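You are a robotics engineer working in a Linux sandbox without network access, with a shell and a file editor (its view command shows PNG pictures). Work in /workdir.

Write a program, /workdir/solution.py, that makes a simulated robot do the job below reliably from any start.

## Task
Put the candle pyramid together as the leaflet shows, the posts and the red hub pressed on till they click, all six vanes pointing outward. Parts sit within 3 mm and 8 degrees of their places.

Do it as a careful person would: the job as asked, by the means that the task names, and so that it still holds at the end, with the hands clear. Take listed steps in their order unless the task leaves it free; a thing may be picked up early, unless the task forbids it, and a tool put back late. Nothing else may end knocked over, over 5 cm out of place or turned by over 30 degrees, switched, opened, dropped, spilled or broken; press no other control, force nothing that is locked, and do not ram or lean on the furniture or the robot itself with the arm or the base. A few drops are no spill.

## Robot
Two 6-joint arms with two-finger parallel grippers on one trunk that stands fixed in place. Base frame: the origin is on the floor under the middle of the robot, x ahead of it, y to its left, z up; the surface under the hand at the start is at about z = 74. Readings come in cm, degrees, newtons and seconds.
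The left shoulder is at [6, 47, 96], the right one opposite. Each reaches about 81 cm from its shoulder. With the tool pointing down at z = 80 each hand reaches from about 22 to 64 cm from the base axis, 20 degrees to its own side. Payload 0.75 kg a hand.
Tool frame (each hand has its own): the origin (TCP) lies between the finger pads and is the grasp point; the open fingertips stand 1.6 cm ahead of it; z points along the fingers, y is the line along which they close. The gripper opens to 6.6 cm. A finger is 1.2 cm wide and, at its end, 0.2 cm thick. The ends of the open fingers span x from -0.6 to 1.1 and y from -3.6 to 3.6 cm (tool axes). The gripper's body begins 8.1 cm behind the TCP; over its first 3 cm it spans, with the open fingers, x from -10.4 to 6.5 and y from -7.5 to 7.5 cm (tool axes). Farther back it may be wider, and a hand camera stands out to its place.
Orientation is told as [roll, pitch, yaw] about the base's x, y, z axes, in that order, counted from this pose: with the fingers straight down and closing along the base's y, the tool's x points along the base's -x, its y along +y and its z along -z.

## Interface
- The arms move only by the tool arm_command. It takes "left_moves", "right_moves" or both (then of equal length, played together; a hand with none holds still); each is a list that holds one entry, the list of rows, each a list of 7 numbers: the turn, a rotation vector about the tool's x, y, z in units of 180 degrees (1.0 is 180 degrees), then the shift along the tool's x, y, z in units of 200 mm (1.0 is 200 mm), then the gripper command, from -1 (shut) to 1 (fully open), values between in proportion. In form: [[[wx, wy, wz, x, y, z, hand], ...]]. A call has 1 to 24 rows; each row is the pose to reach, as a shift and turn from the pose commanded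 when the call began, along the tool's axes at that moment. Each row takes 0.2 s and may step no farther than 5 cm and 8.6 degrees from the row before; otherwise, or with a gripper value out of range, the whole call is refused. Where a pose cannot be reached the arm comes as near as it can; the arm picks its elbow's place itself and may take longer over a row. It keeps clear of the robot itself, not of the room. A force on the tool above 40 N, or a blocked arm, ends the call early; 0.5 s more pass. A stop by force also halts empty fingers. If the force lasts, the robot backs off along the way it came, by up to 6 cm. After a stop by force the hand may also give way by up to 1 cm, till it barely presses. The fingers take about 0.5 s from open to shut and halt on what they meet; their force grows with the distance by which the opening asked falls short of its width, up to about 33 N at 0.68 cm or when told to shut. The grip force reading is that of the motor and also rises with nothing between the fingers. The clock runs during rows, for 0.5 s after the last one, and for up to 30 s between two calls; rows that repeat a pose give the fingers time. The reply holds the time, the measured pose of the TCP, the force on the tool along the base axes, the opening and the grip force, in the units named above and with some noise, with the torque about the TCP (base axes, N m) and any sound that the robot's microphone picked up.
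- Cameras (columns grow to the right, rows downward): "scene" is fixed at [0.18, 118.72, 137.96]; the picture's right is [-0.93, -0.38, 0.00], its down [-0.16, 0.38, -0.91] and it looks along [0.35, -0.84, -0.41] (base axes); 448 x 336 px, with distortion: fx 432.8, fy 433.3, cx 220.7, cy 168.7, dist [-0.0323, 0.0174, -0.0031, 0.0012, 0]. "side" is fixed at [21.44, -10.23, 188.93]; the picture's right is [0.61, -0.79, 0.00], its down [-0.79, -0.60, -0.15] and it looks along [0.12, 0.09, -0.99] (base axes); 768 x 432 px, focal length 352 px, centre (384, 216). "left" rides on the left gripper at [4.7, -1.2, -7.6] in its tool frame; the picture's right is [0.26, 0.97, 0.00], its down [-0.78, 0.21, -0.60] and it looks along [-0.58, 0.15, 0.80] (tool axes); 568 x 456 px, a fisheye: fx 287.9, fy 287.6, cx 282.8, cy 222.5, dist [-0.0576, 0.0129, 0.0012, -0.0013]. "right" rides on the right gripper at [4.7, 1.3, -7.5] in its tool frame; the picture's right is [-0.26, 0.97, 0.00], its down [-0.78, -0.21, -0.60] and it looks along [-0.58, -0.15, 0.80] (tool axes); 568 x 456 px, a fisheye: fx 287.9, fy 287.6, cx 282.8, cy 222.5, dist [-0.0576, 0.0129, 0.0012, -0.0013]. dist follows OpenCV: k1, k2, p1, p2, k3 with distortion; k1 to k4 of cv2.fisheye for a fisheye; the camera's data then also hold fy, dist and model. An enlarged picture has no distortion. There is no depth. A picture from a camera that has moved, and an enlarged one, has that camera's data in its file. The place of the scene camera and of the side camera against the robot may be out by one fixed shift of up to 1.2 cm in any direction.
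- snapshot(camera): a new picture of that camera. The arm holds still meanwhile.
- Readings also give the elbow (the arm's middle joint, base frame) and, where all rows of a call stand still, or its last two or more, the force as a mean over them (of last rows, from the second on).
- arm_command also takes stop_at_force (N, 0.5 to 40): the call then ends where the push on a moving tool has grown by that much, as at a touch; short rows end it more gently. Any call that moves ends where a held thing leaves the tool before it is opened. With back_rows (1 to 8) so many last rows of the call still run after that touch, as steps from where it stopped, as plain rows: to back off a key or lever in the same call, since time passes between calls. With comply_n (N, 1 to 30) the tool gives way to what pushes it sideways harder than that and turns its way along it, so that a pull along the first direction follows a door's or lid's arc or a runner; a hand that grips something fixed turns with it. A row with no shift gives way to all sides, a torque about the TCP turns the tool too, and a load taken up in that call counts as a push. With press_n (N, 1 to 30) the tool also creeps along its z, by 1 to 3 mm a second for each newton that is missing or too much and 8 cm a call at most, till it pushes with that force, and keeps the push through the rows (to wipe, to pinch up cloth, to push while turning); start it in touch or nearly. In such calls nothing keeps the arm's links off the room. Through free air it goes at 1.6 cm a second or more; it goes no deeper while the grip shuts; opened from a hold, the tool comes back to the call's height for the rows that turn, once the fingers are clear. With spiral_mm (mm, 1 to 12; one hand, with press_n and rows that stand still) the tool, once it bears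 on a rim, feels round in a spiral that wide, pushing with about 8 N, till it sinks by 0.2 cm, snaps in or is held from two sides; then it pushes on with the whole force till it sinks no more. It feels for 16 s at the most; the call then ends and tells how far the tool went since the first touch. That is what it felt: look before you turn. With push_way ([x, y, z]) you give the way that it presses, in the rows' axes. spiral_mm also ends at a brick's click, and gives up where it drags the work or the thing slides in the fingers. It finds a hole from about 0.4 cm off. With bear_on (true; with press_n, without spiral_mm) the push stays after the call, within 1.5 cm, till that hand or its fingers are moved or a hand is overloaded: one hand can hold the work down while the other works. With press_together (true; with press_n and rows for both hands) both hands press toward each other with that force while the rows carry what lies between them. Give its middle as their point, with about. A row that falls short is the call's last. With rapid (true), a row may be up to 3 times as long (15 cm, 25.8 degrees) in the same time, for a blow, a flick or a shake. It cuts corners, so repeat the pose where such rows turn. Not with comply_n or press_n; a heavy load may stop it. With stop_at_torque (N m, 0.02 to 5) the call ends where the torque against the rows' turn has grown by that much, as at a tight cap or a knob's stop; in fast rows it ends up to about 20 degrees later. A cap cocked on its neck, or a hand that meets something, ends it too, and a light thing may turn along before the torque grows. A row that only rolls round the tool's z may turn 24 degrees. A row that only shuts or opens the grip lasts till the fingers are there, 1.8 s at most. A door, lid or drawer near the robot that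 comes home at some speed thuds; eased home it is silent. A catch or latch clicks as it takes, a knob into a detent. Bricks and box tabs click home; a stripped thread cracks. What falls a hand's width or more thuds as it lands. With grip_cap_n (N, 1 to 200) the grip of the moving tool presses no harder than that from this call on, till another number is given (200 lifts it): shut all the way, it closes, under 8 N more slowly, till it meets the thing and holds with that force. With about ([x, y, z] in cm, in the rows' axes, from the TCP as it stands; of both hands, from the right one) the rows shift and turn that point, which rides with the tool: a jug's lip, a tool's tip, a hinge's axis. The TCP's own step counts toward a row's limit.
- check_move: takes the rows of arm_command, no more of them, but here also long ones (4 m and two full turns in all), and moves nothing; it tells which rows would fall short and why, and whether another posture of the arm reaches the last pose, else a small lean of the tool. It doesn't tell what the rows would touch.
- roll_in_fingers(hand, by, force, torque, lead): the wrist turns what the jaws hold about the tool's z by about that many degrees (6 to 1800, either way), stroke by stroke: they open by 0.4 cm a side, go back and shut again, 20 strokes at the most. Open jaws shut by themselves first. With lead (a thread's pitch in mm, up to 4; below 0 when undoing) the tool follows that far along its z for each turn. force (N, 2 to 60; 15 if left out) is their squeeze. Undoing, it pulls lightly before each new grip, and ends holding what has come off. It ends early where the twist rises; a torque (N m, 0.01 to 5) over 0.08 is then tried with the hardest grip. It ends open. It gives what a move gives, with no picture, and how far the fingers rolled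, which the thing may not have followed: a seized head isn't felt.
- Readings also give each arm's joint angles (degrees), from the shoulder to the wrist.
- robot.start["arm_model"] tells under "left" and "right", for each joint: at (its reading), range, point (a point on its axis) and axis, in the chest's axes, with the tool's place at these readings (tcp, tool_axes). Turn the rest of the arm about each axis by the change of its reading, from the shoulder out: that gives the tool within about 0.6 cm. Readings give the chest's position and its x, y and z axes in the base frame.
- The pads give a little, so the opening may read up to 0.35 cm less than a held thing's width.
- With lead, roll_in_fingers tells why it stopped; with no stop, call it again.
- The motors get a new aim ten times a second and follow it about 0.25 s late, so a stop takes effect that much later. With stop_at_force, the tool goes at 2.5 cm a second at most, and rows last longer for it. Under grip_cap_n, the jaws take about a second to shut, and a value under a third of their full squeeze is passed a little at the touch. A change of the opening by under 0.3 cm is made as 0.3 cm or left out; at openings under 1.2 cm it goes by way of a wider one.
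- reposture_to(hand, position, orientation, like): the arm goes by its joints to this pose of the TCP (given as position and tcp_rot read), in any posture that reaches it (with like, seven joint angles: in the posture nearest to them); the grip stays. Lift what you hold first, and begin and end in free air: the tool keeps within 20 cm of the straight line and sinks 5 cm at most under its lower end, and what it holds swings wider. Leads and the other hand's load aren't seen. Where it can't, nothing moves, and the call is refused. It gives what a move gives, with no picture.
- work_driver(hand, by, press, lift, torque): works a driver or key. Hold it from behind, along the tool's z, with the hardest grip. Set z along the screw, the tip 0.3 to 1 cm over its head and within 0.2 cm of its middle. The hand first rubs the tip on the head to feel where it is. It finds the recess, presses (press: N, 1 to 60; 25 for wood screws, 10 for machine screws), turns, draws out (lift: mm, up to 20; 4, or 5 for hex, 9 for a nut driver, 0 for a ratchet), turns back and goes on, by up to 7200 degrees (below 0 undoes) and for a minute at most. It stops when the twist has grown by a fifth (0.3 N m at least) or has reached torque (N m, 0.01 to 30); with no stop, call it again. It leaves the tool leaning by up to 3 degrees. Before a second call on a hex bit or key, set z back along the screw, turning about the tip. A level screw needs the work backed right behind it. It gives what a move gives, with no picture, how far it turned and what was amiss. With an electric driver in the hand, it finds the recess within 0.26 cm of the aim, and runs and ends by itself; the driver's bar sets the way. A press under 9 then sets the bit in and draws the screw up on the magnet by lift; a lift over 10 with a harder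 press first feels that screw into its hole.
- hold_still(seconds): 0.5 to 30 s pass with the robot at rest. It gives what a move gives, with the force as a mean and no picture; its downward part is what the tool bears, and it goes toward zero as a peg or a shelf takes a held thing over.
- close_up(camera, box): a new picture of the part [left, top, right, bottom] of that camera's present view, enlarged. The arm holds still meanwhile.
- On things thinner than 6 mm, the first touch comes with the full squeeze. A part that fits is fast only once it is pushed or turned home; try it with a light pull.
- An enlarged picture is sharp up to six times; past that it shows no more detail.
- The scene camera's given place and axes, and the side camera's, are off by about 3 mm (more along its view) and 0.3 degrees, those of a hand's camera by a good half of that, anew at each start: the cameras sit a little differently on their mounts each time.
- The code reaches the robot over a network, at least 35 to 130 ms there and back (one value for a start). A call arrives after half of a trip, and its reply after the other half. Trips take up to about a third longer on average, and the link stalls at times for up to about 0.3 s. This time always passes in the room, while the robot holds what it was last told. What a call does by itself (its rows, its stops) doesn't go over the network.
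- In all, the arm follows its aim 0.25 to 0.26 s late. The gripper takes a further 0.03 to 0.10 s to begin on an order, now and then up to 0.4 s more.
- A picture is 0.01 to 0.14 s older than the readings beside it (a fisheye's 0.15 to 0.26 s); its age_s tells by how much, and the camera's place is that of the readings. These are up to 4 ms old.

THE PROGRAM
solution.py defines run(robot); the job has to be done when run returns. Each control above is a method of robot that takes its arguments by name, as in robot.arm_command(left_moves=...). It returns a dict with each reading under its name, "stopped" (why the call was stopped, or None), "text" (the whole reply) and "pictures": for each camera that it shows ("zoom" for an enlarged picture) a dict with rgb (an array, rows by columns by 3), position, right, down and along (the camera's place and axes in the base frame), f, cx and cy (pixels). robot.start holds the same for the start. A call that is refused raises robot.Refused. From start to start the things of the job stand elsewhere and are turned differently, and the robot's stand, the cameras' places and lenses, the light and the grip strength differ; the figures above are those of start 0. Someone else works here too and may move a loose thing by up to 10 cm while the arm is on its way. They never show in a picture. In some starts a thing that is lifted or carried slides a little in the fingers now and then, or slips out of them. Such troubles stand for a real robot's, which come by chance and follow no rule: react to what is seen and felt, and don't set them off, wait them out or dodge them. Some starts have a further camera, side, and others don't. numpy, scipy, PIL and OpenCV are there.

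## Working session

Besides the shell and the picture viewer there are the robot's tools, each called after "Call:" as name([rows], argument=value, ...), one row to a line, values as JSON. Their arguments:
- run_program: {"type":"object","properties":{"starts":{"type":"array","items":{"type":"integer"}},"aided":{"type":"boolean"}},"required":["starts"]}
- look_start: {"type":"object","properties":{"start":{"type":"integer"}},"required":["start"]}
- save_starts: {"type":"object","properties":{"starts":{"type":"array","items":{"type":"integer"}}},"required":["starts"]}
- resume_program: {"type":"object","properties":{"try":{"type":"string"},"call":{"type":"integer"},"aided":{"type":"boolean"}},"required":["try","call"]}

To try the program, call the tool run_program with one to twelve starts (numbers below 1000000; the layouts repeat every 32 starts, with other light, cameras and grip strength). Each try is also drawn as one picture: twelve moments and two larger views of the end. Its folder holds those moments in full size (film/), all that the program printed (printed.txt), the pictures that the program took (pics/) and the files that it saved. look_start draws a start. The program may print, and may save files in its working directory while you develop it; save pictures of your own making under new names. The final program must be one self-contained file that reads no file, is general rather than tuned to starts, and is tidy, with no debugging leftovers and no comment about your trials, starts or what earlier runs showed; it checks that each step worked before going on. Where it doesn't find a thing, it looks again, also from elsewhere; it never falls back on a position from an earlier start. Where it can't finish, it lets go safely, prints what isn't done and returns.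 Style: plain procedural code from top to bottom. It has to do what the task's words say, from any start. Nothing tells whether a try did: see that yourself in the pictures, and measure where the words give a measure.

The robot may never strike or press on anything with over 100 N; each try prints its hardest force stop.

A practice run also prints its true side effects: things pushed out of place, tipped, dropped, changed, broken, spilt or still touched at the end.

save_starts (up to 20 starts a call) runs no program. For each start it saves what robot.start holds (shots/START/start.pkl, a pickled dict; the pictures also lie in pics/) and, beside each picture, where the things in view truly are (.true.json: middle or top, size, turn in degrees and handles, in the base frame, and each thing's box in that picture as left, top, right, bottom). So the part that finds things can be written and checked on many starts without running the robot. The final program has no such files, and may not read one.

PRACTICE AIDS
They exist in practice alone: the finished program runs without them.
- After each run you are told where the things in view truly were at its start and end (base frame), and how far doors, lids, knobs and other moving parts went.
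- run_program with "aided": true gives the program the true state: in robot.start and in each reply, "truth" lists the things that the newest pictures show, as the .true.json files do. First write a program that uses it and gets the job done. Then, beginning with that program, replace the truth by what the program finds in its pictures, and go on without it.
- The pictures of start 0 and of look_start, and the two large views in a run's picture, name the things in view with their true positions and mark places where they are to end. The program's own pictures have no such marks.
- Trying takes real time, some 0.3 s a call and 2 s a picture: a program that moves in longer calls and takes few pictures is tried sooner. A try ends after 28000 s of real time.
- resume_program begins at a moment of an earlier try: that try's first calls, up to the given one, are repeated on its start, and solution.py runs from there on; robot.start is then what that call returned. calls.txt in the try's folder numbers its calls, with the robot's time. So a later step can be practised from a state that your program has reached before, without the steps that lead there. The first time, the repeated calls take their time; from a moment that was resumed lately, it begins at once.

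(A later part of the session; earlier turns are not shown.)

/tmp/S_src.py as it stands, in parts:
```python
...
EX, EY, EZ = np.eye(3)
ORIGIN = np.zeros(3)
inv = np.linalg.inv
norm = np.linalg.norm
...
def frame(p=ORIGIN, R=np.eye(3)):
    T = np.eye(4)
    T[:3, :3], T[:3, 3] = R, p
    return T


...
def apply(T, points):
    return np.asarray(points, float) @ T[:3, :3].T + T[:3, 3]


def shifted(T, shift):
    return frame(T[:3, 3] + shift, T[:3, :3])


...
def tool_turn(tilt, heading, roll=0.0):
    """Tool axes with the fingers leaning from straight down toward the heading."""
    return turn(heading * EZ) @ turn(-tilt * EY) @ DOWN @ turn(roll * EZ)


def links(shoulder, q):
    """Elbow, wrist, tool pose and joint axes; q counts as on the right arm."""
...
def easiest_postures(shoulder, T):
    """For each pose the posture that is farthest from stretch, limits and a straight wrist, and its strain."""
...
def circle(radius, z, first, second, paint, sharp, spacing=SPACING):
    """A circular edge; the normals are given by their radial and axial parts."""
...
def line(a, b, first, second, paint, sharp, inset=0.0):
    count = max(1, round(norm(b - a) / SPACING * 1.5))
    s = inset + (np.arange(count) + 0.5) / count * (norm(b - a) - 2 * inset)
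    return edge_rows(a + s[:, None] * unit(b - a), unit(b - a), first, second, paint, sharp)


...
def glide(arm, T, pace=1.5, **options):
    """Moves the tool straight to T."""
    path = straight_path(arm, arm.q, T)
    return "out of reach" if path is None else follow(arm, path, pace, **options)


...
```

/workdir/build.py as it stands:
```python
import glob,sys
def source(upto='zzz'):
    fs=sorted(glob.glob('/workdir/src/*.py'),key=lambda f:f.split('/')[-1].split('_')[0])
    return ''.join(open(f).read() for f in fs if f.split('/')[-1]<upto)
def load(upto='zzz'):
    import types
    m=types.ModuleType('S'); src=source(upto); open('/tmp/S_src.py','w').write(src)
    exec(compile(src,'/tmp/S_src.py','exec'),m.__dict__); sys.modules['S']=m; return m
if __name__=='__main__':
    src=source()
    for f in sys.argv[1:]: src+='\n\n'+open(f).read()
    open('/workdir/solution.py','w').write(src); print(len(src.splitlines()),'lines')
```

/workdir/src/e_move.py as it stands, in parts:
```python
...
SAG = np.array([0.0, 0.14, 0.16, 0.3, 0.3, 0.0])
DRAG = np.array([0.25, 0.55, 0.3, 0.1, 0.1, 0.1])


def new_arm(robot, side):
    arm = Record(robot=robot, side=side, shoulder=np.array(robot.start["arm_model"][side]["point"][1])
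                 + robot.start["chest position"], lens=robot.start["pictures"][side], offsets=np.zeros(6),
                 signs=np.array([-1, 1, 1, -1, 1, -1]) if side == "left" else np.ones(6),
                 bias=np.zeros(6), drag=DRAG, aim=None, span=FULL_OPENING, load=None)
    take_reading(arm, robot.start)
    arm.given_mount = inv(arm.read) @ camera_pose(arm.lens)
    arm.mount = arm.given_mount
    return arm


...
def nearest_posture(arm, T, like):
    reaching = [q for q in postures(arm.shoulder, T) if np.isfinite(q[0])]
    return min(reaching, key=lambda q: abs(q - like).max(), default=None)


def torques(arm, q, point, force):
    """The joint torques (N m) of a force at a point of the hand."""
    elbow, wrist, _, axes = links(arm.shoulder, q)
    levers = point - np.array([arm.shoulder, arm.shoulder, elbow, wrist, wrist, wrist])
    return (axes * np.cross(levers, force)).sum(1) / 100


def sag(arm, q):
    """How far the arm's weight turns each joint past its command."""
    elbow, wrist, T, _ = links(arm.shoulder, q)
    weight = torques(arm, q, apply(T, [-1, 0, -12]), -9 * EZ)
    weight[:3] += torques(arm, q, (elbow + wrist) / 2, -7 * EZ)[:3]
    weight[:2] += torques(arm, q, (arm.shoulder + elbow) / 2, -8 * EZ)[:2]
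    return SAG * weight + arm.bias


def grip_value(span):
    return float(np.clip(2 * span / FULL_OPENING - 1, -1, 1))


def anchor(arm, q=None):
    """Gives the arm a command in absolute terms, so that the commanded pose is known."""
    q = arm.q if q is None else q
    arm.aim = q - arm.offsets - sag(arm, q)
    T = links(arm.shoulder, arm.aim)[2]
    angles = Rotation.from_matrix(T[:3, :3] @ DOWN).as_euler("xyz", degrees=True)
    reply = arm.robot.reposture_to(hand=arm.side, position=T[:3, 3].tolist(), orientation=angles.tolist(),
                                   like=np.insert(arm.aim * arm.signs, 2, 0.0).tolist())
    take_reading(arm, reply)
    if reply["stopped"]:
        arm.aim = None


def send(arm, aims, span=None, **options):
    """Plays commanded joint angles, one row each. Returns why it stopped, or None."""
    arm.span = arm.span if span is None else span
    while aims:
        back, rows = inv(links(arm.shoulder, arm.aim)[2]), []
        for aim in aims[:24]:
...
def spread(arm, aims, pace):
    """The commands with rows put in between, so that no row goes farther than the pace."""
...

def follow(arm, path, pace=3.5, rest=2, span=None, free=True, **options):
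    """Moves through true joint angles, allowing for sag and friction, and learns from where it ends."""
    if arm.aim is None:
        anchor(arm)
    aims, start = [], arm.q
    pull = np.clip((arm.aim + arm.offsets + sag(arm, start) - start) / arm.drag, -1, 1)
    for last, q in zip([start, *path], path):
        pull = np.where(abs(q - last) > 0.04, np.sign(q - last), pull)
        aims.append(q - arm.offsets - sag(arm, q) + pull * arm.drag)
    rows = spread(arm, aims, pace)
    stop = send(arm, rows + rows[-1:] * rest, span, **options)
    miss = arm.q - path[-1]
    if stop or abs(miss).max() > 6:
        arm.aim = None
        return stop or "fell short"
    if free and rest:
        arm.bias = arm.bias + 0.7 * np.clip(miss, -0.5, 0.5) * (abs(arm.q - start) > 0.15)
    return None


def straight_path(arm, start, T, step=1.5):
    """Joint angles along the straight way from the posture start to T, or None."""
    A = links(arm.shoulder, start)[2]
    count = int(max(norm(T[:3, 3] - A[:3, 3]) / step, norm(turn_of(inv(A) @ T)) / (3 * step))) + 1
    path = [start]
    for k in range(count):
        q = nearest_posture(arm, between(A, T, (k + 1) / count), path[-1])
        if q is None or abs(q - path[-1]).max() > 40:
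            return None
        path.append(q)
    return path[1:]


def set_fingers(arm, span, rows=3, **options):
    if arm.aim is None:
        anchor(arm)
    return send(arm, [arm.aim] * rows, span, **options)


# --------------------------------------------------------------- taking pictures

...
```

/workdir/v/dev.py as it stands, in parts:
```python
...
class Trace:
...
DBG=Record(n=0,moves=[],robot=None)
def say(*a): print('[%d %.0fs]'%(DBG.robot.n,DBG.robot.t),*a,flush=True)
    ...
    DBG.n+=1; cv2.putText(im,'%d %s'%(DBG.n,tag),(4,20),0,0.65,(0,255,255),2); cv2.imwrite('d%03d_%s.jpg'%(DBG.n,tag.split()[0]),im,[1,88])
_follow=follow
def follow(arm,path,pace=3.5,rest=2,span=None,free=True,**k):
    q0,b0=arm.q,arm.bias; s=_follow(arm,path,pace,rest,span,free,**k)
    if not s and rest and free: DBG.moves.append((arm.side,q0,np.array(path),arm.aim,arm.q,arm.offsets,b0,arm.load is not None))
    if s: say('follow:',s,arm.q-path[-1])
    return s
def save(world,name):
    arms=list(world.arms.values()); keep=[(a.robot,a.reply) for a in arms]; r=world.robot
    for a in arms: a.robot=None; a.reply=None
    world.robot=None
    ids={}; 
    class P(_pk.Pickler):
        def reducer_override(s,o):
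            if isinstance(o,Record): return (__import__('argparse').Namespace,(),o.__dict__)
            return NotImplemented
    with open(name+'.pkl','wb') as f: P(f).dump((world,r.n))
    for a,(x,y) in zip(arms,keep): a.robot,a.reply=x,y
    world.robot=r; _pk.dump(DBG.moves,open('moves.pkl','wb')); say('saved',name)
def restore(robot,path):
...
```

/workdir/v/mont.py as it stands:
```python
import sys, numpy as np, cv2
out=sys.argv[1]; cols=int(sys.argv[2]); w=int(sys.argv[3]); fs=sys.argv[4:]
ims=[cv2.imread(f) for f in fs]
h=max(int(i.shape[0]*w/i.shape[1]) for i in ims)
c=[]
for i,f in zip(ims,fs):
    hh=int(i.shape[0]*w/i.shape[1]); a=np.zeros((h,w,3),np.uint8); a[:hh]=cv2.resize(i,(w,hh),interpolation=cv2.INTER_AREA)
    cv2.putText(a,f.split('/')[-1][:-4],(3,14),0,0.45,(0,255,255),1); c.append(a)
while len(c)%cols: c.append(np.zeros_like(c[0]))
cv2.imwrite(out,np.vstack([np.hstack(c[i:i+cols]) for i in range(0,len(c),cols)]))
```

Call:
run_program(starts=[0])

```text
start 0: the program ran to its end; ended at 151 s after 123 calls; force stops 0; side effects: none; picture: runs/020_start0/film.png
truly, at the start (base frame, cm): pyramid base middle [46.3, 4.2, 75.9], turned -7.0 degrees; turntable middle [55.0, 23.2, 84.2], turned -90.0 degrees; fir tree middle [29.5, 32.2, 77.4], turned 118.0 degrees; candle middle [33.5, -26.3, 77.7], turned -90.0 degrees; fir tree middle [40.9, 40.5, 77.4], turned -98.0 degrees; candle middle [33.5, -31.8, 77.7], turned -90.0 degrees; fir tree middle [40.3, 27.7, 77.4], turned 133.0 degrees; candle middle [33.5, -37.3, 77.7], turned -90.0 degrees; three-armed crown middle [55.0, 39.9, 75.3], turned -38.0 degrees; vane middle [49.1, -29.4, 75.4], turned -108.0 degrees; vane middle [44.6, -16.3, 75.1], turned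 153.0 degrees; vane middle [49.0, -40.6, 75.1], turned -92.0 degrees; vane middle [37.3, -45.5, 75.1], turned -57.0 degrees; vane middle [65.6, -26.7, 75.1], turned -35.0 degrees; vane middle [69.6, -38.9, 75.1], turned -92.0 degrees; post middle [36.0, 41.7, 82.4], turned -90.0 degrees
truly, at the end (base frame, cm): pyramid base middle [46.3, 4.2, 75.9], turned -7.0 degrees; turntable middle [55.0, 23.2, 84.2], turned -90.0 degrees; fir tree middle [29.5, 32.2, 77.4], turned 118.0 degrees; candle middle [33.5, -26.3, 77.7], turned -90.0 degrees; fir tree middle [40.9, 40.5, 77.4], turned -98.0 degrees; candle middle [33.5, -31.8, 77.7], turned -90.0 degrees; fir tree middle [40.3, 27.7, 77.4], turned 133.0 degrees; candle middle [33.5, -37.3, 77.7], turned -90.0 degrees; three-armed crown middle [55.0, 39.9, 75.3], turned -38.0 degrees; vane middle [49.1, -29.4, 75.4], turned -108.0 degrees; vane middle [44.6, -16.3, 75.1], turned 153.0 degrees; vane middle [49.0, -40.6, 75.1], turned -92.0 degrees; vane middle [37.3, -45.5, 75.1], turned -57.0 degrees; vane middle [65.6, -26.7, 75.1], turned -35.0 degrees; vane middle [69.6, -38.9, 75.1], turned -92.0 degrees; post middle [36.0, 41.7, 82.4], turned -90.0 degrees
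```

```bash
cd /workdir && cat > v/t2.py <<'E'
from devv import *
sh,log=pickle.load(open('runs/020_start0/scan.pkl','rb'))
W,H=1500,170; im=np.full((H*6,W,3),255,np.uint8)
for j in range(6):
    for half in (0,1):
        s=log[60*half:60*half+60]
        a=np.array([l[2][j] for l in s]); q=np.array([l[4][j] for l in s]); m=a.mean(); off=(q-a).mean()
        X=lambda i:int(15+half*750+i*12); Y=lambda v:int(H*j+H/2-(v-m)*45)
        for i in range(60):
            if i: cv2.line(im,(X(i-1),Y(a[i-1])),(X(i),Y(a[i])),(255,0,0),1); cv2.line(im,(X(i-1),Y(q[i-1]-off)),(X(i),Y(q[i]-off)),(0,0,255),1)
            cv2.circle(im,(X(i),Y(q[i]-off)),2,(0,128,0),-1)
        print(j,half,round(off,2),(q-a).std().round(2))
    cv2.line(im,(0,H*j),(W,H*j),(0,0,0),1)
cv2.imwrite('v/a.png',im)
E
./py v/t2.py
```

```text
0 0 0.01 0.17
0 1 0.23 0.21
1 0 1.11 0.62
1 1 1.43 0.47
2 0 0.48 0.53
2 1 0.22 0.36
3 0 0.08 0.08
3 1 -0.2 0.18
4 0 0.05 0.24
4 1 -0.09 0.12
5 0 -0.13 0.21
5 1 0.28 0.31
```

View /workdir/v/a.png

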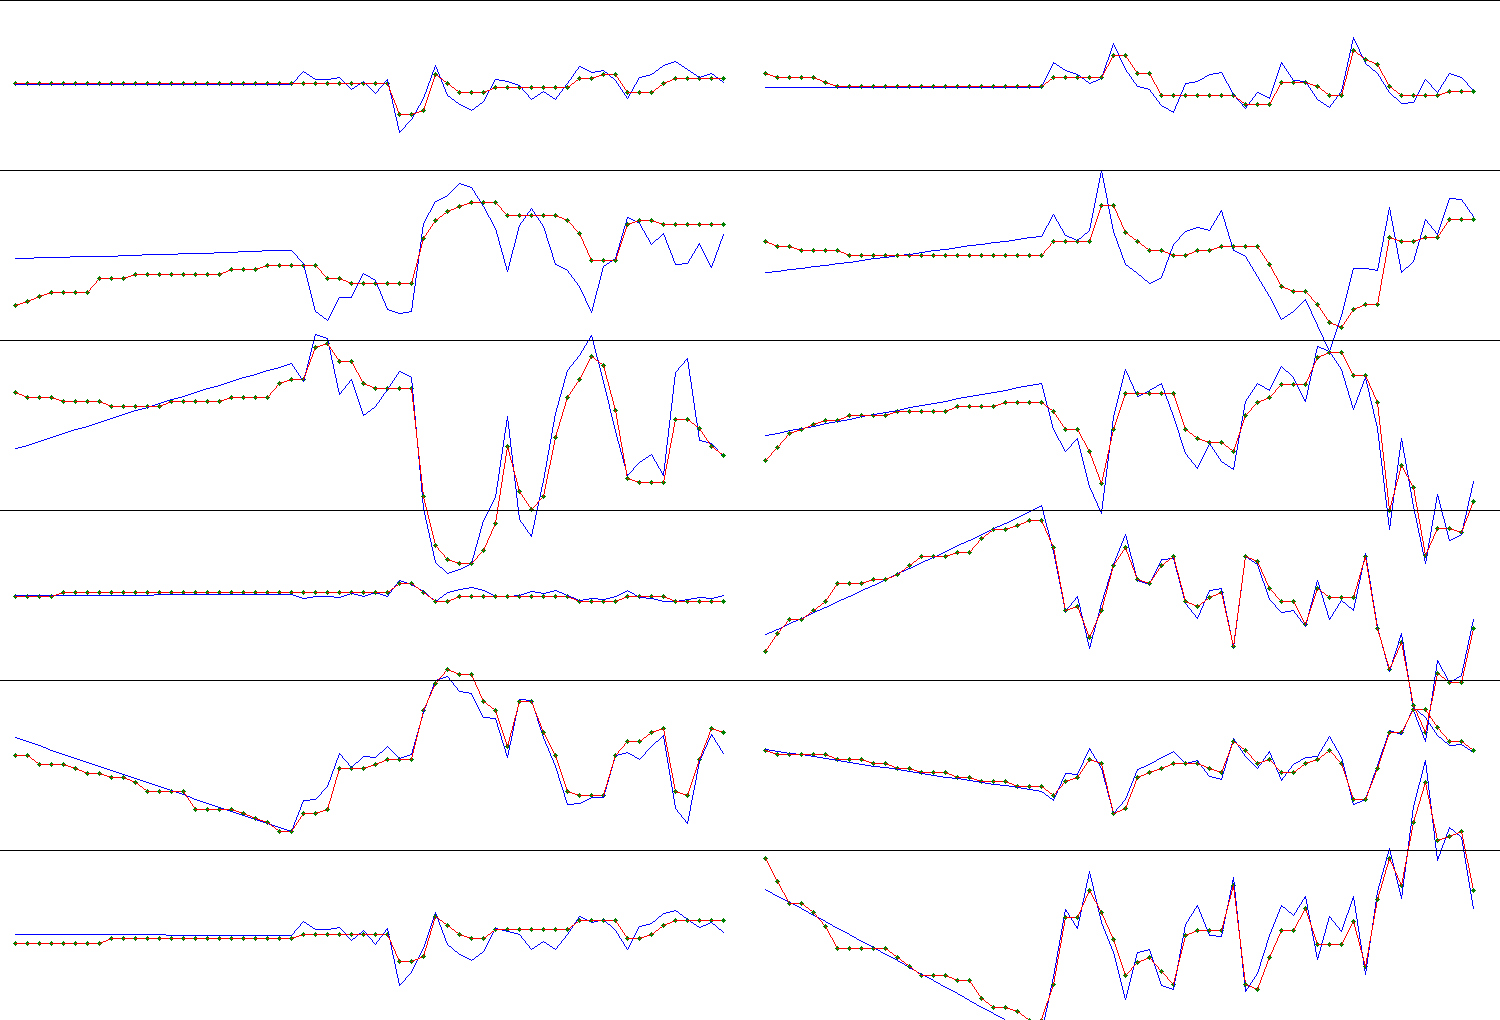

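```bash
cd /workdir && cat > v/t2.py <<'E'
from devv import *
from scipy.optimize import least_squares
sh,log=pickle.load(open('runs/020_start0/scan.pkl','rb'))
for half in (0,1):
    s=log[60*half:60*half+60]
    A=np.array([l[2] for l in s]); Q=np.array([l[4] for l in s]); E=Q-A
    for j in (3,4):
        for name,X in (('cmd',A[:,:3]-A[:,:3].mean(0)),('lag',E[:,:3]),('both',np.c_[A[:,:3]-A[:,:3].mean(0),E[:,:3]])):
            X=np.c_[X,np.ones(60),np.tanh(np.gradient(A[:,j])*0+np.r_[0,np.diff(A[:,j])]*5)]; c=np.linalg.lstsq(X,E[:,j],rcond=None)[0]; print(half,j,name,c,(E[:,j]-X@c).std().round(3))
    for j in range(6):
        def res(p):
            c=A[1:,j]+p[0]; q=np.clip(Q[:-1,j],c-p[1],c+p[1]); q=q+p[2]*(c-q); return q-Q[1:,j]
        r=least_squares(res,[E[:,j].mean(),0.3,0.1]); print('  play',j,r.x,r.fun.std().round(3))
    print(np.c_[A[:,[1,2,4]]-A[0,[1,2,4]],E[:,[1,2,4]]][20:] if half==0 else '')
E
./py v/t2.py
```

```text
0 3 cmd [ 0.03 -0.01  0.03  0.08 -0.09] 0.055
0 3 lag [-0.25 -0.04 -0.01  0.14 -0.02] 0.067
0 3 both [ 0.01 -0.09 -0.   -0.19 -0.1  -0.05  0.22 -0.04] 0.04
0 4 cmd [ 0.08  0.17  0.01  0.04 -0.11] 0.201
0 4 lag [ 0.09  0.04 -0.25  0.12 -0.05] 0.181
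0 4 both [-0.05  0.3   0.02 -0.07  0.24 -0.1  -0.18 -0.09] 0.106
  play 0 [0.   0.33 0.06] 0.041
  play 1 [1.35 0.92 0.04] 0.115
  play 2 [0.44 0.82 0.21] 0.199
  play 3 [0.08 0.3  0.32] 0.042
  play 4 [0.13 0.29 0.09] 0.146
  play 5 [-0.    0.31 -0.  ] 0.048
[[ 0.16  1.66 -1.81  0.7  -0.03  0.08]
 [ 0.17  1.74 -1.9   0.79 -0.11  0.07]
 [ 0.18  1.82 -1.99  0.78  0.11 -0.04]
 [ 0.19  1.9  -2.08  0.77  0.13  0.05]
 [-0.11  1.5  -1.4   1.07  0.53 -0.24]
 [-1.17  2.55 -1.38  2.13  0.18 -0.25]
 [-1.38  2.45 -1.08  2.03  0.38 -0.45]
 [-0.86  1.21 -0.35  1.52  1.22 -0.28]
 [-0.87  1.54 -0.66  1.43  0.89  0.03]
 [-0.33  0.75 -0.43  0.88  1.18 -0.21]
 [-0.5   0.94 -0.43  1.06  0.9  -0.1 ]
 [-1.14  1.33 -0.2   1.69  0.5  -0.24]
 [-1.23  1.72 -0.46  1.79  0.11  0.03]
 [-1.19  1.58 -0.38  1.75  0.25 -0.06]
 [ 0.77 -1.33  0.57  0.79  0.76  0.1 ]
 [ 1.26 -2.53  1.26  0.7   0.86  0.  ]
 [ 1.41 -2.77  1.36  0.75  0.8   0.2 ]
 [ 1.66 -2.68  1.03  0.6   0.62  0.43]
 [ 1.58 -2.55  0.98  0.78  0.48  0.49]
 [ 1.15 -1.58  0.44  1.21 -0.19  0.42]
 [ 0.66 -1.08  0.42  1.7  -0.08  0.24]
 [-0.28  0.72 -0.44  2.34 -0.19  0.31]
 [ 0.73 -1.57  0.84  1.33  1.1   0.02]
 [ 1.11 -1.94  0.83  0.95  1.07  0.03]
 [ 0.7  -0.7  -0.    1.36  0.13  0.17]
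 [-0.14  0.79 -0.65  2.2  -0.06  0.31]
 [-0.26  1.74 -1.48  2.22 -0.11  0.35]
 [-0.62  2.07 -1.46  2.28 -0.04  0.23]
 [-1.2   2.53 -1.33  2.26  0.    0.1 ]
 [-0.17  1.5  -1.33  1.23  0.83  0.1 ]
 [-0.01  0.39 -0.39  1.07  0.94  0.05]
 [ 0.92 -0.59 -0.32  0.94  0.42  0.29]
 [ 0.79 -0.31 -0.48  1.17  0.04  0.45]
 [ 0.32 -0.13 -0.19  1.64 -0.14  0.36]
 [ 0.55 -0.6   0.05  1.31  0.33  0.22]
 [-0.14  1.71 -1.57  2.   -0.58  0.44]
 [-0.12  2.01 -1.9   1.98 -0.88  0.67]
 [ 0.34  0.19 -0.54  1.52  0.74  0.1 ]
 [-0.19  0.11  0.08  2.05  0.42  0.19]
 [ 0.53 -0.17 -0.36  1.33  0.51  0.52]]
1 3 cmd [ 0.04 -0.11 -0.03 -0.19 -0.1 ] 0.141
1 3 lag [-0.18  0.19  0.28 -0.49 -0.05] 0.132
1 3 both [-0.08 -0.1   0.   -0.28  0.1   0.29 -0.34 -0.03] 0.12
1 4 cmd [ 0.01  0.04 -0.   -0.09 -0.13] 0.072
1 4 lag [-0.1  -0.09 -0.11  0.08 -0.1 ] 0.066
1 4 both [ 0.01 -0.   -0.02 -0.08 -0.08 -0.13  0.07 -0.1 ] 0.063
  play 0 [0.16 0.39 0.17] 0.056
  play 1 [1.4  0.73 0.05] 0.065
  play 2 [0.28 0.59 0.17] 0.109
  play 3 [-0.2   0.29  0.47] 0.118
  play 4 [-0.11  0.24  0.43] 0.063
  play 5 [0.23 0.49 0.33] 0.142
```

```bash
cd /workdir && python3 - <<'E'
s=open('src/e_move.py').read()
s=s.replace('''DRAG = np.array([0.25, 0.55, 0.3, 0.1, 0.1, 0.1])
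''','''BAND = np.array([0.33, 0.7, 0.55, 0.22, 0.2, 0.33])
CREEP = np.array([0.1, 0.05, 0.18, 0.35, 0.3, 0.2])
SCATTER = np.array([0.06, 0.1, 0.15, 0.12, 0.14, 0.14])
''')
s=s.replace('''bias=np.zeros(6), drag=DRAG, aim=None,''','''habits=[], aim=None,''')
s=s.replace('''    return SAG * weight + arm.bias
''','''    return SAG * weight


def settled(q, target, band):
    """Where joints with friction come to rest."""
    q = np.clip(q, target - band, target + band)
    return q + CREEP * (target - q)


def frictions(arm, q, count=30):
    """Likely values of each joint's further sag and dead band near a posture, from the latest moves."""
    draws = np.random.default_rng(0).normal(size=(2, 1500, 1))
    extra, band = 0.35 * draws[0] * np.ones(6), BAND * np.exp(0.25 * draws[1])
    doubt = np.zeros_like(extra)
    for age, (before, target, after) in enumerate(arm.habits[:-15:-1]):
        spread_ = SCATTER ** 2 * (1 + 0.35 * age) + (0.012 * norm(after - q)) ** 2
        doubt += 2.5 * np.log1p((settled(before, target + extra, band) - after) ** 2 / spread_ / 4)
    shares = np.cumsum(np.exp(doubt.min(0) - doubt), 0)
    picks = np.stack([np.searchsorted(s, (np.arange(count) + 0.5) / count * s[-1]) for s in shares.T], 1)
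    return np.take_along_axis(extra, picks, 0), np.take_along_axis(band, picks, 0)


def note_habit(arm, before):
    arm.habits.append((before, arm.aim + arm.offsets + sag(arm, arm.q), arm.q))
''')
a=s.index('def follow('); b=s.index('def straight_path')
s=s[:a]+'''def follow(arm, path, pace=3.5, rest=2, span=None, free=True, **options):
    """Moves through true joint angles, allowing for sag and friction."""
    if arm.aim is None:
        anchor(arm)
    extra, band = (values.mean(0) for values in frictions(arm, path[-1]))
    drag, aims = band * (1 - CREEP), []
    pull = np.clip((arm.aim + arm.offsets + sag(arm, arm.q) + extra - arm.q) / drag, -1, 1)
    before = arm.q
    for last, q in zip([arm.q, *path], path):
        before = np.where((q - last) * pull < 0, last, before)
        pull = np.where(abs(q - last) > 0.04, np.sign(q - last), pull)
        aims.append(q - arm.offsets - sag(arm, q) - extra + pull * drag)
    rows = spread(arm, aims, pace)
    stop = send(arm, rows + rows[-1:] * rest, span, **options)
    if stop or abs(arm.q - path[-1]).max() > 6:
        arm.aim = None
        return stop or "fell short"
    if free and rest:
        note_habit(arm, before)
    return None


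def jacobian(arm, q, point):
    """The shift of a point of the hand and the hand's turn for a degree of each joint."""
    elbow, wrist, _, axes = links(arm.shoulder, q)
    levers = point - np.array([arm.shoulder, arm.shoulder, elbow, wrist, wrist, wrist])
    return np.vstack([np.radians(np.cross(axes, levers)).T, axes.T])


def steer(arm, point, shift, free=True, weights=(1, 1, 0.4)):
    """Shifts a point of the hand by a few millimetres, with the command that friction likeliest turns into that."""
    if arm.aim is None:
        anchor(arm)
    extra, band = frictions(arm, arm.q)
    commanded, before = links(arm.shoulder, arm.aim)[2], arm.q
    rates, effect = inv(jacobian(arm, arm.aim, commanded[:3, 3]))[:, :3], jacobian(arm, before, point)[:3]
    target, step = arm.aim + arm.offsets + sag(arm, before) + extra, np.array(shift, float)
    for width in (0.6, 0.25, 0.1, 0.04):
        steps = step + np.vstack([ORIGIN, np.random.default_rng(1).normal(0, width, (250, 3))])
        miss = (settled(before, target + (steps @ rates.T)[:, None], band) - before) @ effect.T - shift
        step = steps[np.argmin(((miss * weights) ** 2).sum(2).mean(1) + 0.004 * (steps ** 2).sum(1))]
    aim = nearest_posture(arm, shifted(commanded, step), arm.aim)
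    stop = "out of reach" if aim is None else send(arm, [aim] * 3)
    if free and not stop:
        note_habit(arm, before)
    return stop


'''+s[b:]
s=s.replace('''def torques(arm, q, point, force):
    """The joint torques (N m) of a force at a point of the hand."""
    elbow, wrist, _, axes = links(arm.shoulder, q)
    levers = point - np.array([arm.shoulder, arm.shoulder, elbow, wrist, wrist, wrist])
    return (axes * np.cross(levers, force)).sum(1) / 100
''','''def torques(arm, q, point, force):
    """The joint torques (N m) of a force at a point of the hand."""
    return np.degrees(force @ jacobian(arm, q, point)[:3]) / 100
''')
open('src/e_move.py','w').write(s)
s=open('v/dev.py').read()
a=s.index('_follow=follow'); b=s.index('def save')
s=s[:a]+'''_follow=follow
def follow(arm,path,*a,**k):
    s=_follow(arm,path,*a,**k)
    if s: say('follow:',s,arm.q-path[-1])
    return s
'''+s[b:].replace("_pk.dump(DBG.moves,open('moves.pkl','wb')); ","")
open('v/dev.py','w').write(s)
E
cat > v/run10.py <<'E'
def run(robot):
    rng=np.random.default_rng(1); robot=DBG.robot=Trace(robot)
    a=new_arm(robot,'left'); b=new_arm(robot,'right'); anchor(a); follow(b,[easiest_postures(b.shoulder,frame([28,-50,107],tool_turn(0,0)))[0]])
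    for T0,lever in ((frame([46,10,100],tool_turn(15,-40)),11),(frame([46,8,100],tool_turn(55,-20)),3),(frame([52,0,101],tool_turn(35,-50)),3),(frame([40,12,100],tool_turn(75,-60)),5)):
      for k in range(3):
        T=shifted(T0,rng.normal(0,2,3)); follow(a,[easiest_postures(a.shoulder,shifted(T,3*EZ))[0]]); glide(a,shifted(T,1.5*EZ),0.8)
        local=apply(inv(T),T[:3,3]-lever*EZ); goal=apply(T,local); err=lambda: apply(a.pose,local)-goal; out=[err()]
        for h in (0.9,0.5,0.25,0.0,-0.3):
            steer(a,apply(a.pose,local),h*EZ-err()); out.append(err())
        print(' '.join('(%2.0f %2.0f|%3.0f)'%tuple(100*e) for e in out),frictions(a,a.q)[1].mean(0)[:3],flush=True)
    _pk.dump(a.habits,open('habits.pkl','wb'))
E
python3 build.py v/dev.py v/run10.py
```

```text
1239 lines
```

Call:
run_program(starts=[0])

```text
start 0: the program ran to its end; ended at 121 s after 87 calls; force stops 0; side effects: none; picture: runs/021_start0/film.png
truly, at the start (base frame, cm): pyramid base middle [46.3, 4.2, 75.9], turned -7.0 degrees; turntable middle [55.0, 23.2, 84.2], turned -90.0 degrees; fir tree middle [29.5, 32.2, 77.4], turned 118.0 degrees; candle middle [33.5, -26.3, 77.7], turned -90.0 degrees; fir tree middle [40.9, 40.5, 77.4], turned -98.0 degrees; candle middle [33.5, -31.8, 77.7], turned -90.0 degrees; fir tree middle [40.3, 27.7, 77.4], turned 133.0 degrees; candle middle [33.5, -37.3, 77.7], turned -90.0 degrees; three-armed crown middle [55.0, 39.9, 75.3], turned -38.0 degrees; vane middle [49.1, -29.4, 75.4], turned -108.0 degrees; vane middle [44.6, -16.3, 75.1], turned 153.0 degrees; vane middle [49.0, -40.6, 75.1], turned -92.0 degrees; vane middle [37.3, -45.5, 75.1], turned -57.0 degrees; vane middle [65.6, -26.7, 75.1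], turned -35.0 degrees; vane middle [69.6, -38.9, 75.1], turned -92.0 degrees; post middle [36.0, 41.7, 82.4], turned -90.0 degrees
truly, at the end (base frame, cm): pyramid base middle [46.3, 4.2, 75.9], turned -7.0 degrees; turntable middle [55.0, 23.2, 84.2], turned -90.0 degrees; fir tree middle [29.5, 32.2, 77.4], turned 118.0 degrees; candle middle [33.5, -26.3, 77.7], turned -90.0 degrees; fir tree middle [40.9, 40.5, 77.4], turned -98.0 degrees; candle middle [33.5, -31.8, 77.7], turned -90.0 degrees; fir tree middle [40.3, 27.7, 77.4], turned 133.0 degrees; candle middle [33.5, -37.3, 77.7], turned -90.0 degrees; three-armed crown middle [55.0, 39.9, 75.3], turned -38.0 degrees; vane middle [49.1, -29.4, 75.4], turned -108.0 degrees; vane middle [44.6, -16.3, 75.1], turned 153.0 degrees; vane middle [49.0, -40.6, 75.1], turned -92.0 degrees; vane middle [37.3, -45.5, 75.1], turned -57.0 degrees; vane middle [65.6, -26.7, 75.1], turned -35.0 degrees; vane middle [69.6, -38.9, 75.1], turned -92.0 degrees; post middle [36.0, 41.7, 82.4], turned -90.0 degrees
(25 19|162) (-7  8| 72) ( 9 -6| 58) (-7  8|  6) (-1  2|  8) ( 5 -2|-23) [0.3  0.93 0.65]
(-16 -18|153) ( 5  2|106) ( 1  4| 54) (-5  8| 24) (-8 11| -3) ( 2  2|-15) [0.34 0.91 0.65]
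(11 -6|161) ( 6  3|111) ( 3 -5| 63) (-2 -4| 24) ( 6 -6|  5) ( 7 -9|-15) [0.33 0.84 0.68]
(-11 -10|150) (-10 -11|110) (-0  7| 59) (-2  4| 26) ( 3  2|  5) ( 9  3|-23) [0.34 0.7  0.6 ]
(-2 -8|167) ( 1 -2|113) (-1  2| 48) (-0  7| -2) ( 0  5| -8) ( 7  0|-33) [0.34 0.62 0.57]
( 2 26|140) (-2 23| 84) (-6  6| 49) (-0  3| 24) ( 3 -2|  2) ( 3  1| -2) [0.3  0.7  0.65]
(16 23|143) (-5 -2| 56) (-6 -4| 58) (-7 -11| 19) (-6 -5|-16) (-5 -4|-13) [0.33 1.12 0.71]
(-1 -3|154) ( 6 -5| 98) (-1  0| 47) ( 0  1| 35) (-4  4|-14) ( 7 -2|-19) [0.31 1.   0.48]
(12 -2|155) (17  0|114) (-0 -9| 86) (-10 -6| 55) ( 8 16| 11) (-1 10|-37) [0.3  0.74 0.61]
( 4  7|119) ( 7  7| 91) (-18 -6| 45) (-12  3|  8) (-6 10|-26) ( 5  5|-33) [0.34 0.56 0.55]
( 5  6|158) (-2  4| 86) ( 3 -3| 49) ( 1 -6| 48) ( 3  4| 39) (13 -6|-11) [0.31 0.6  0.59]
(-4 -18|155) (-8 -11| 91) ( 6 -4| 55) (-3 -0| 43) ( 3 10| 32) (16 -7|-30) [0.32 0.66 0.65]
```

```bash
cd /workdir && ls runs/019_start0/*.jpg | xargs -n1 basename | tr '\n' ' '; python3 v/mont.py v/a.png 4 480 runs/019_start0/d0{09,11,12,13,14,16,20,21,22,23,24,25}_*.jpg
```

```text
d001_pre.jpg d002_held.jpg d003_hover.jpg d004_down.jpg d005_hover.jpg d006_down.jpg d007_hover.jpg d008_down.jpg d009_hover.jpg d010_down.jpg d011_after.jpg d012_pre.jpg d013_held.jpg d014_hover.jpg d015_down.jpg d016_hover.jpg d017_down.jpg d018_hover.jpg d019_down.jpg d020_hover.jpg d021_down.jpg d022_after.jpg d023_pre.jpg d024_held.jpg d025_hover.jpg d026_down.jpg d027_after.jpg 
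```

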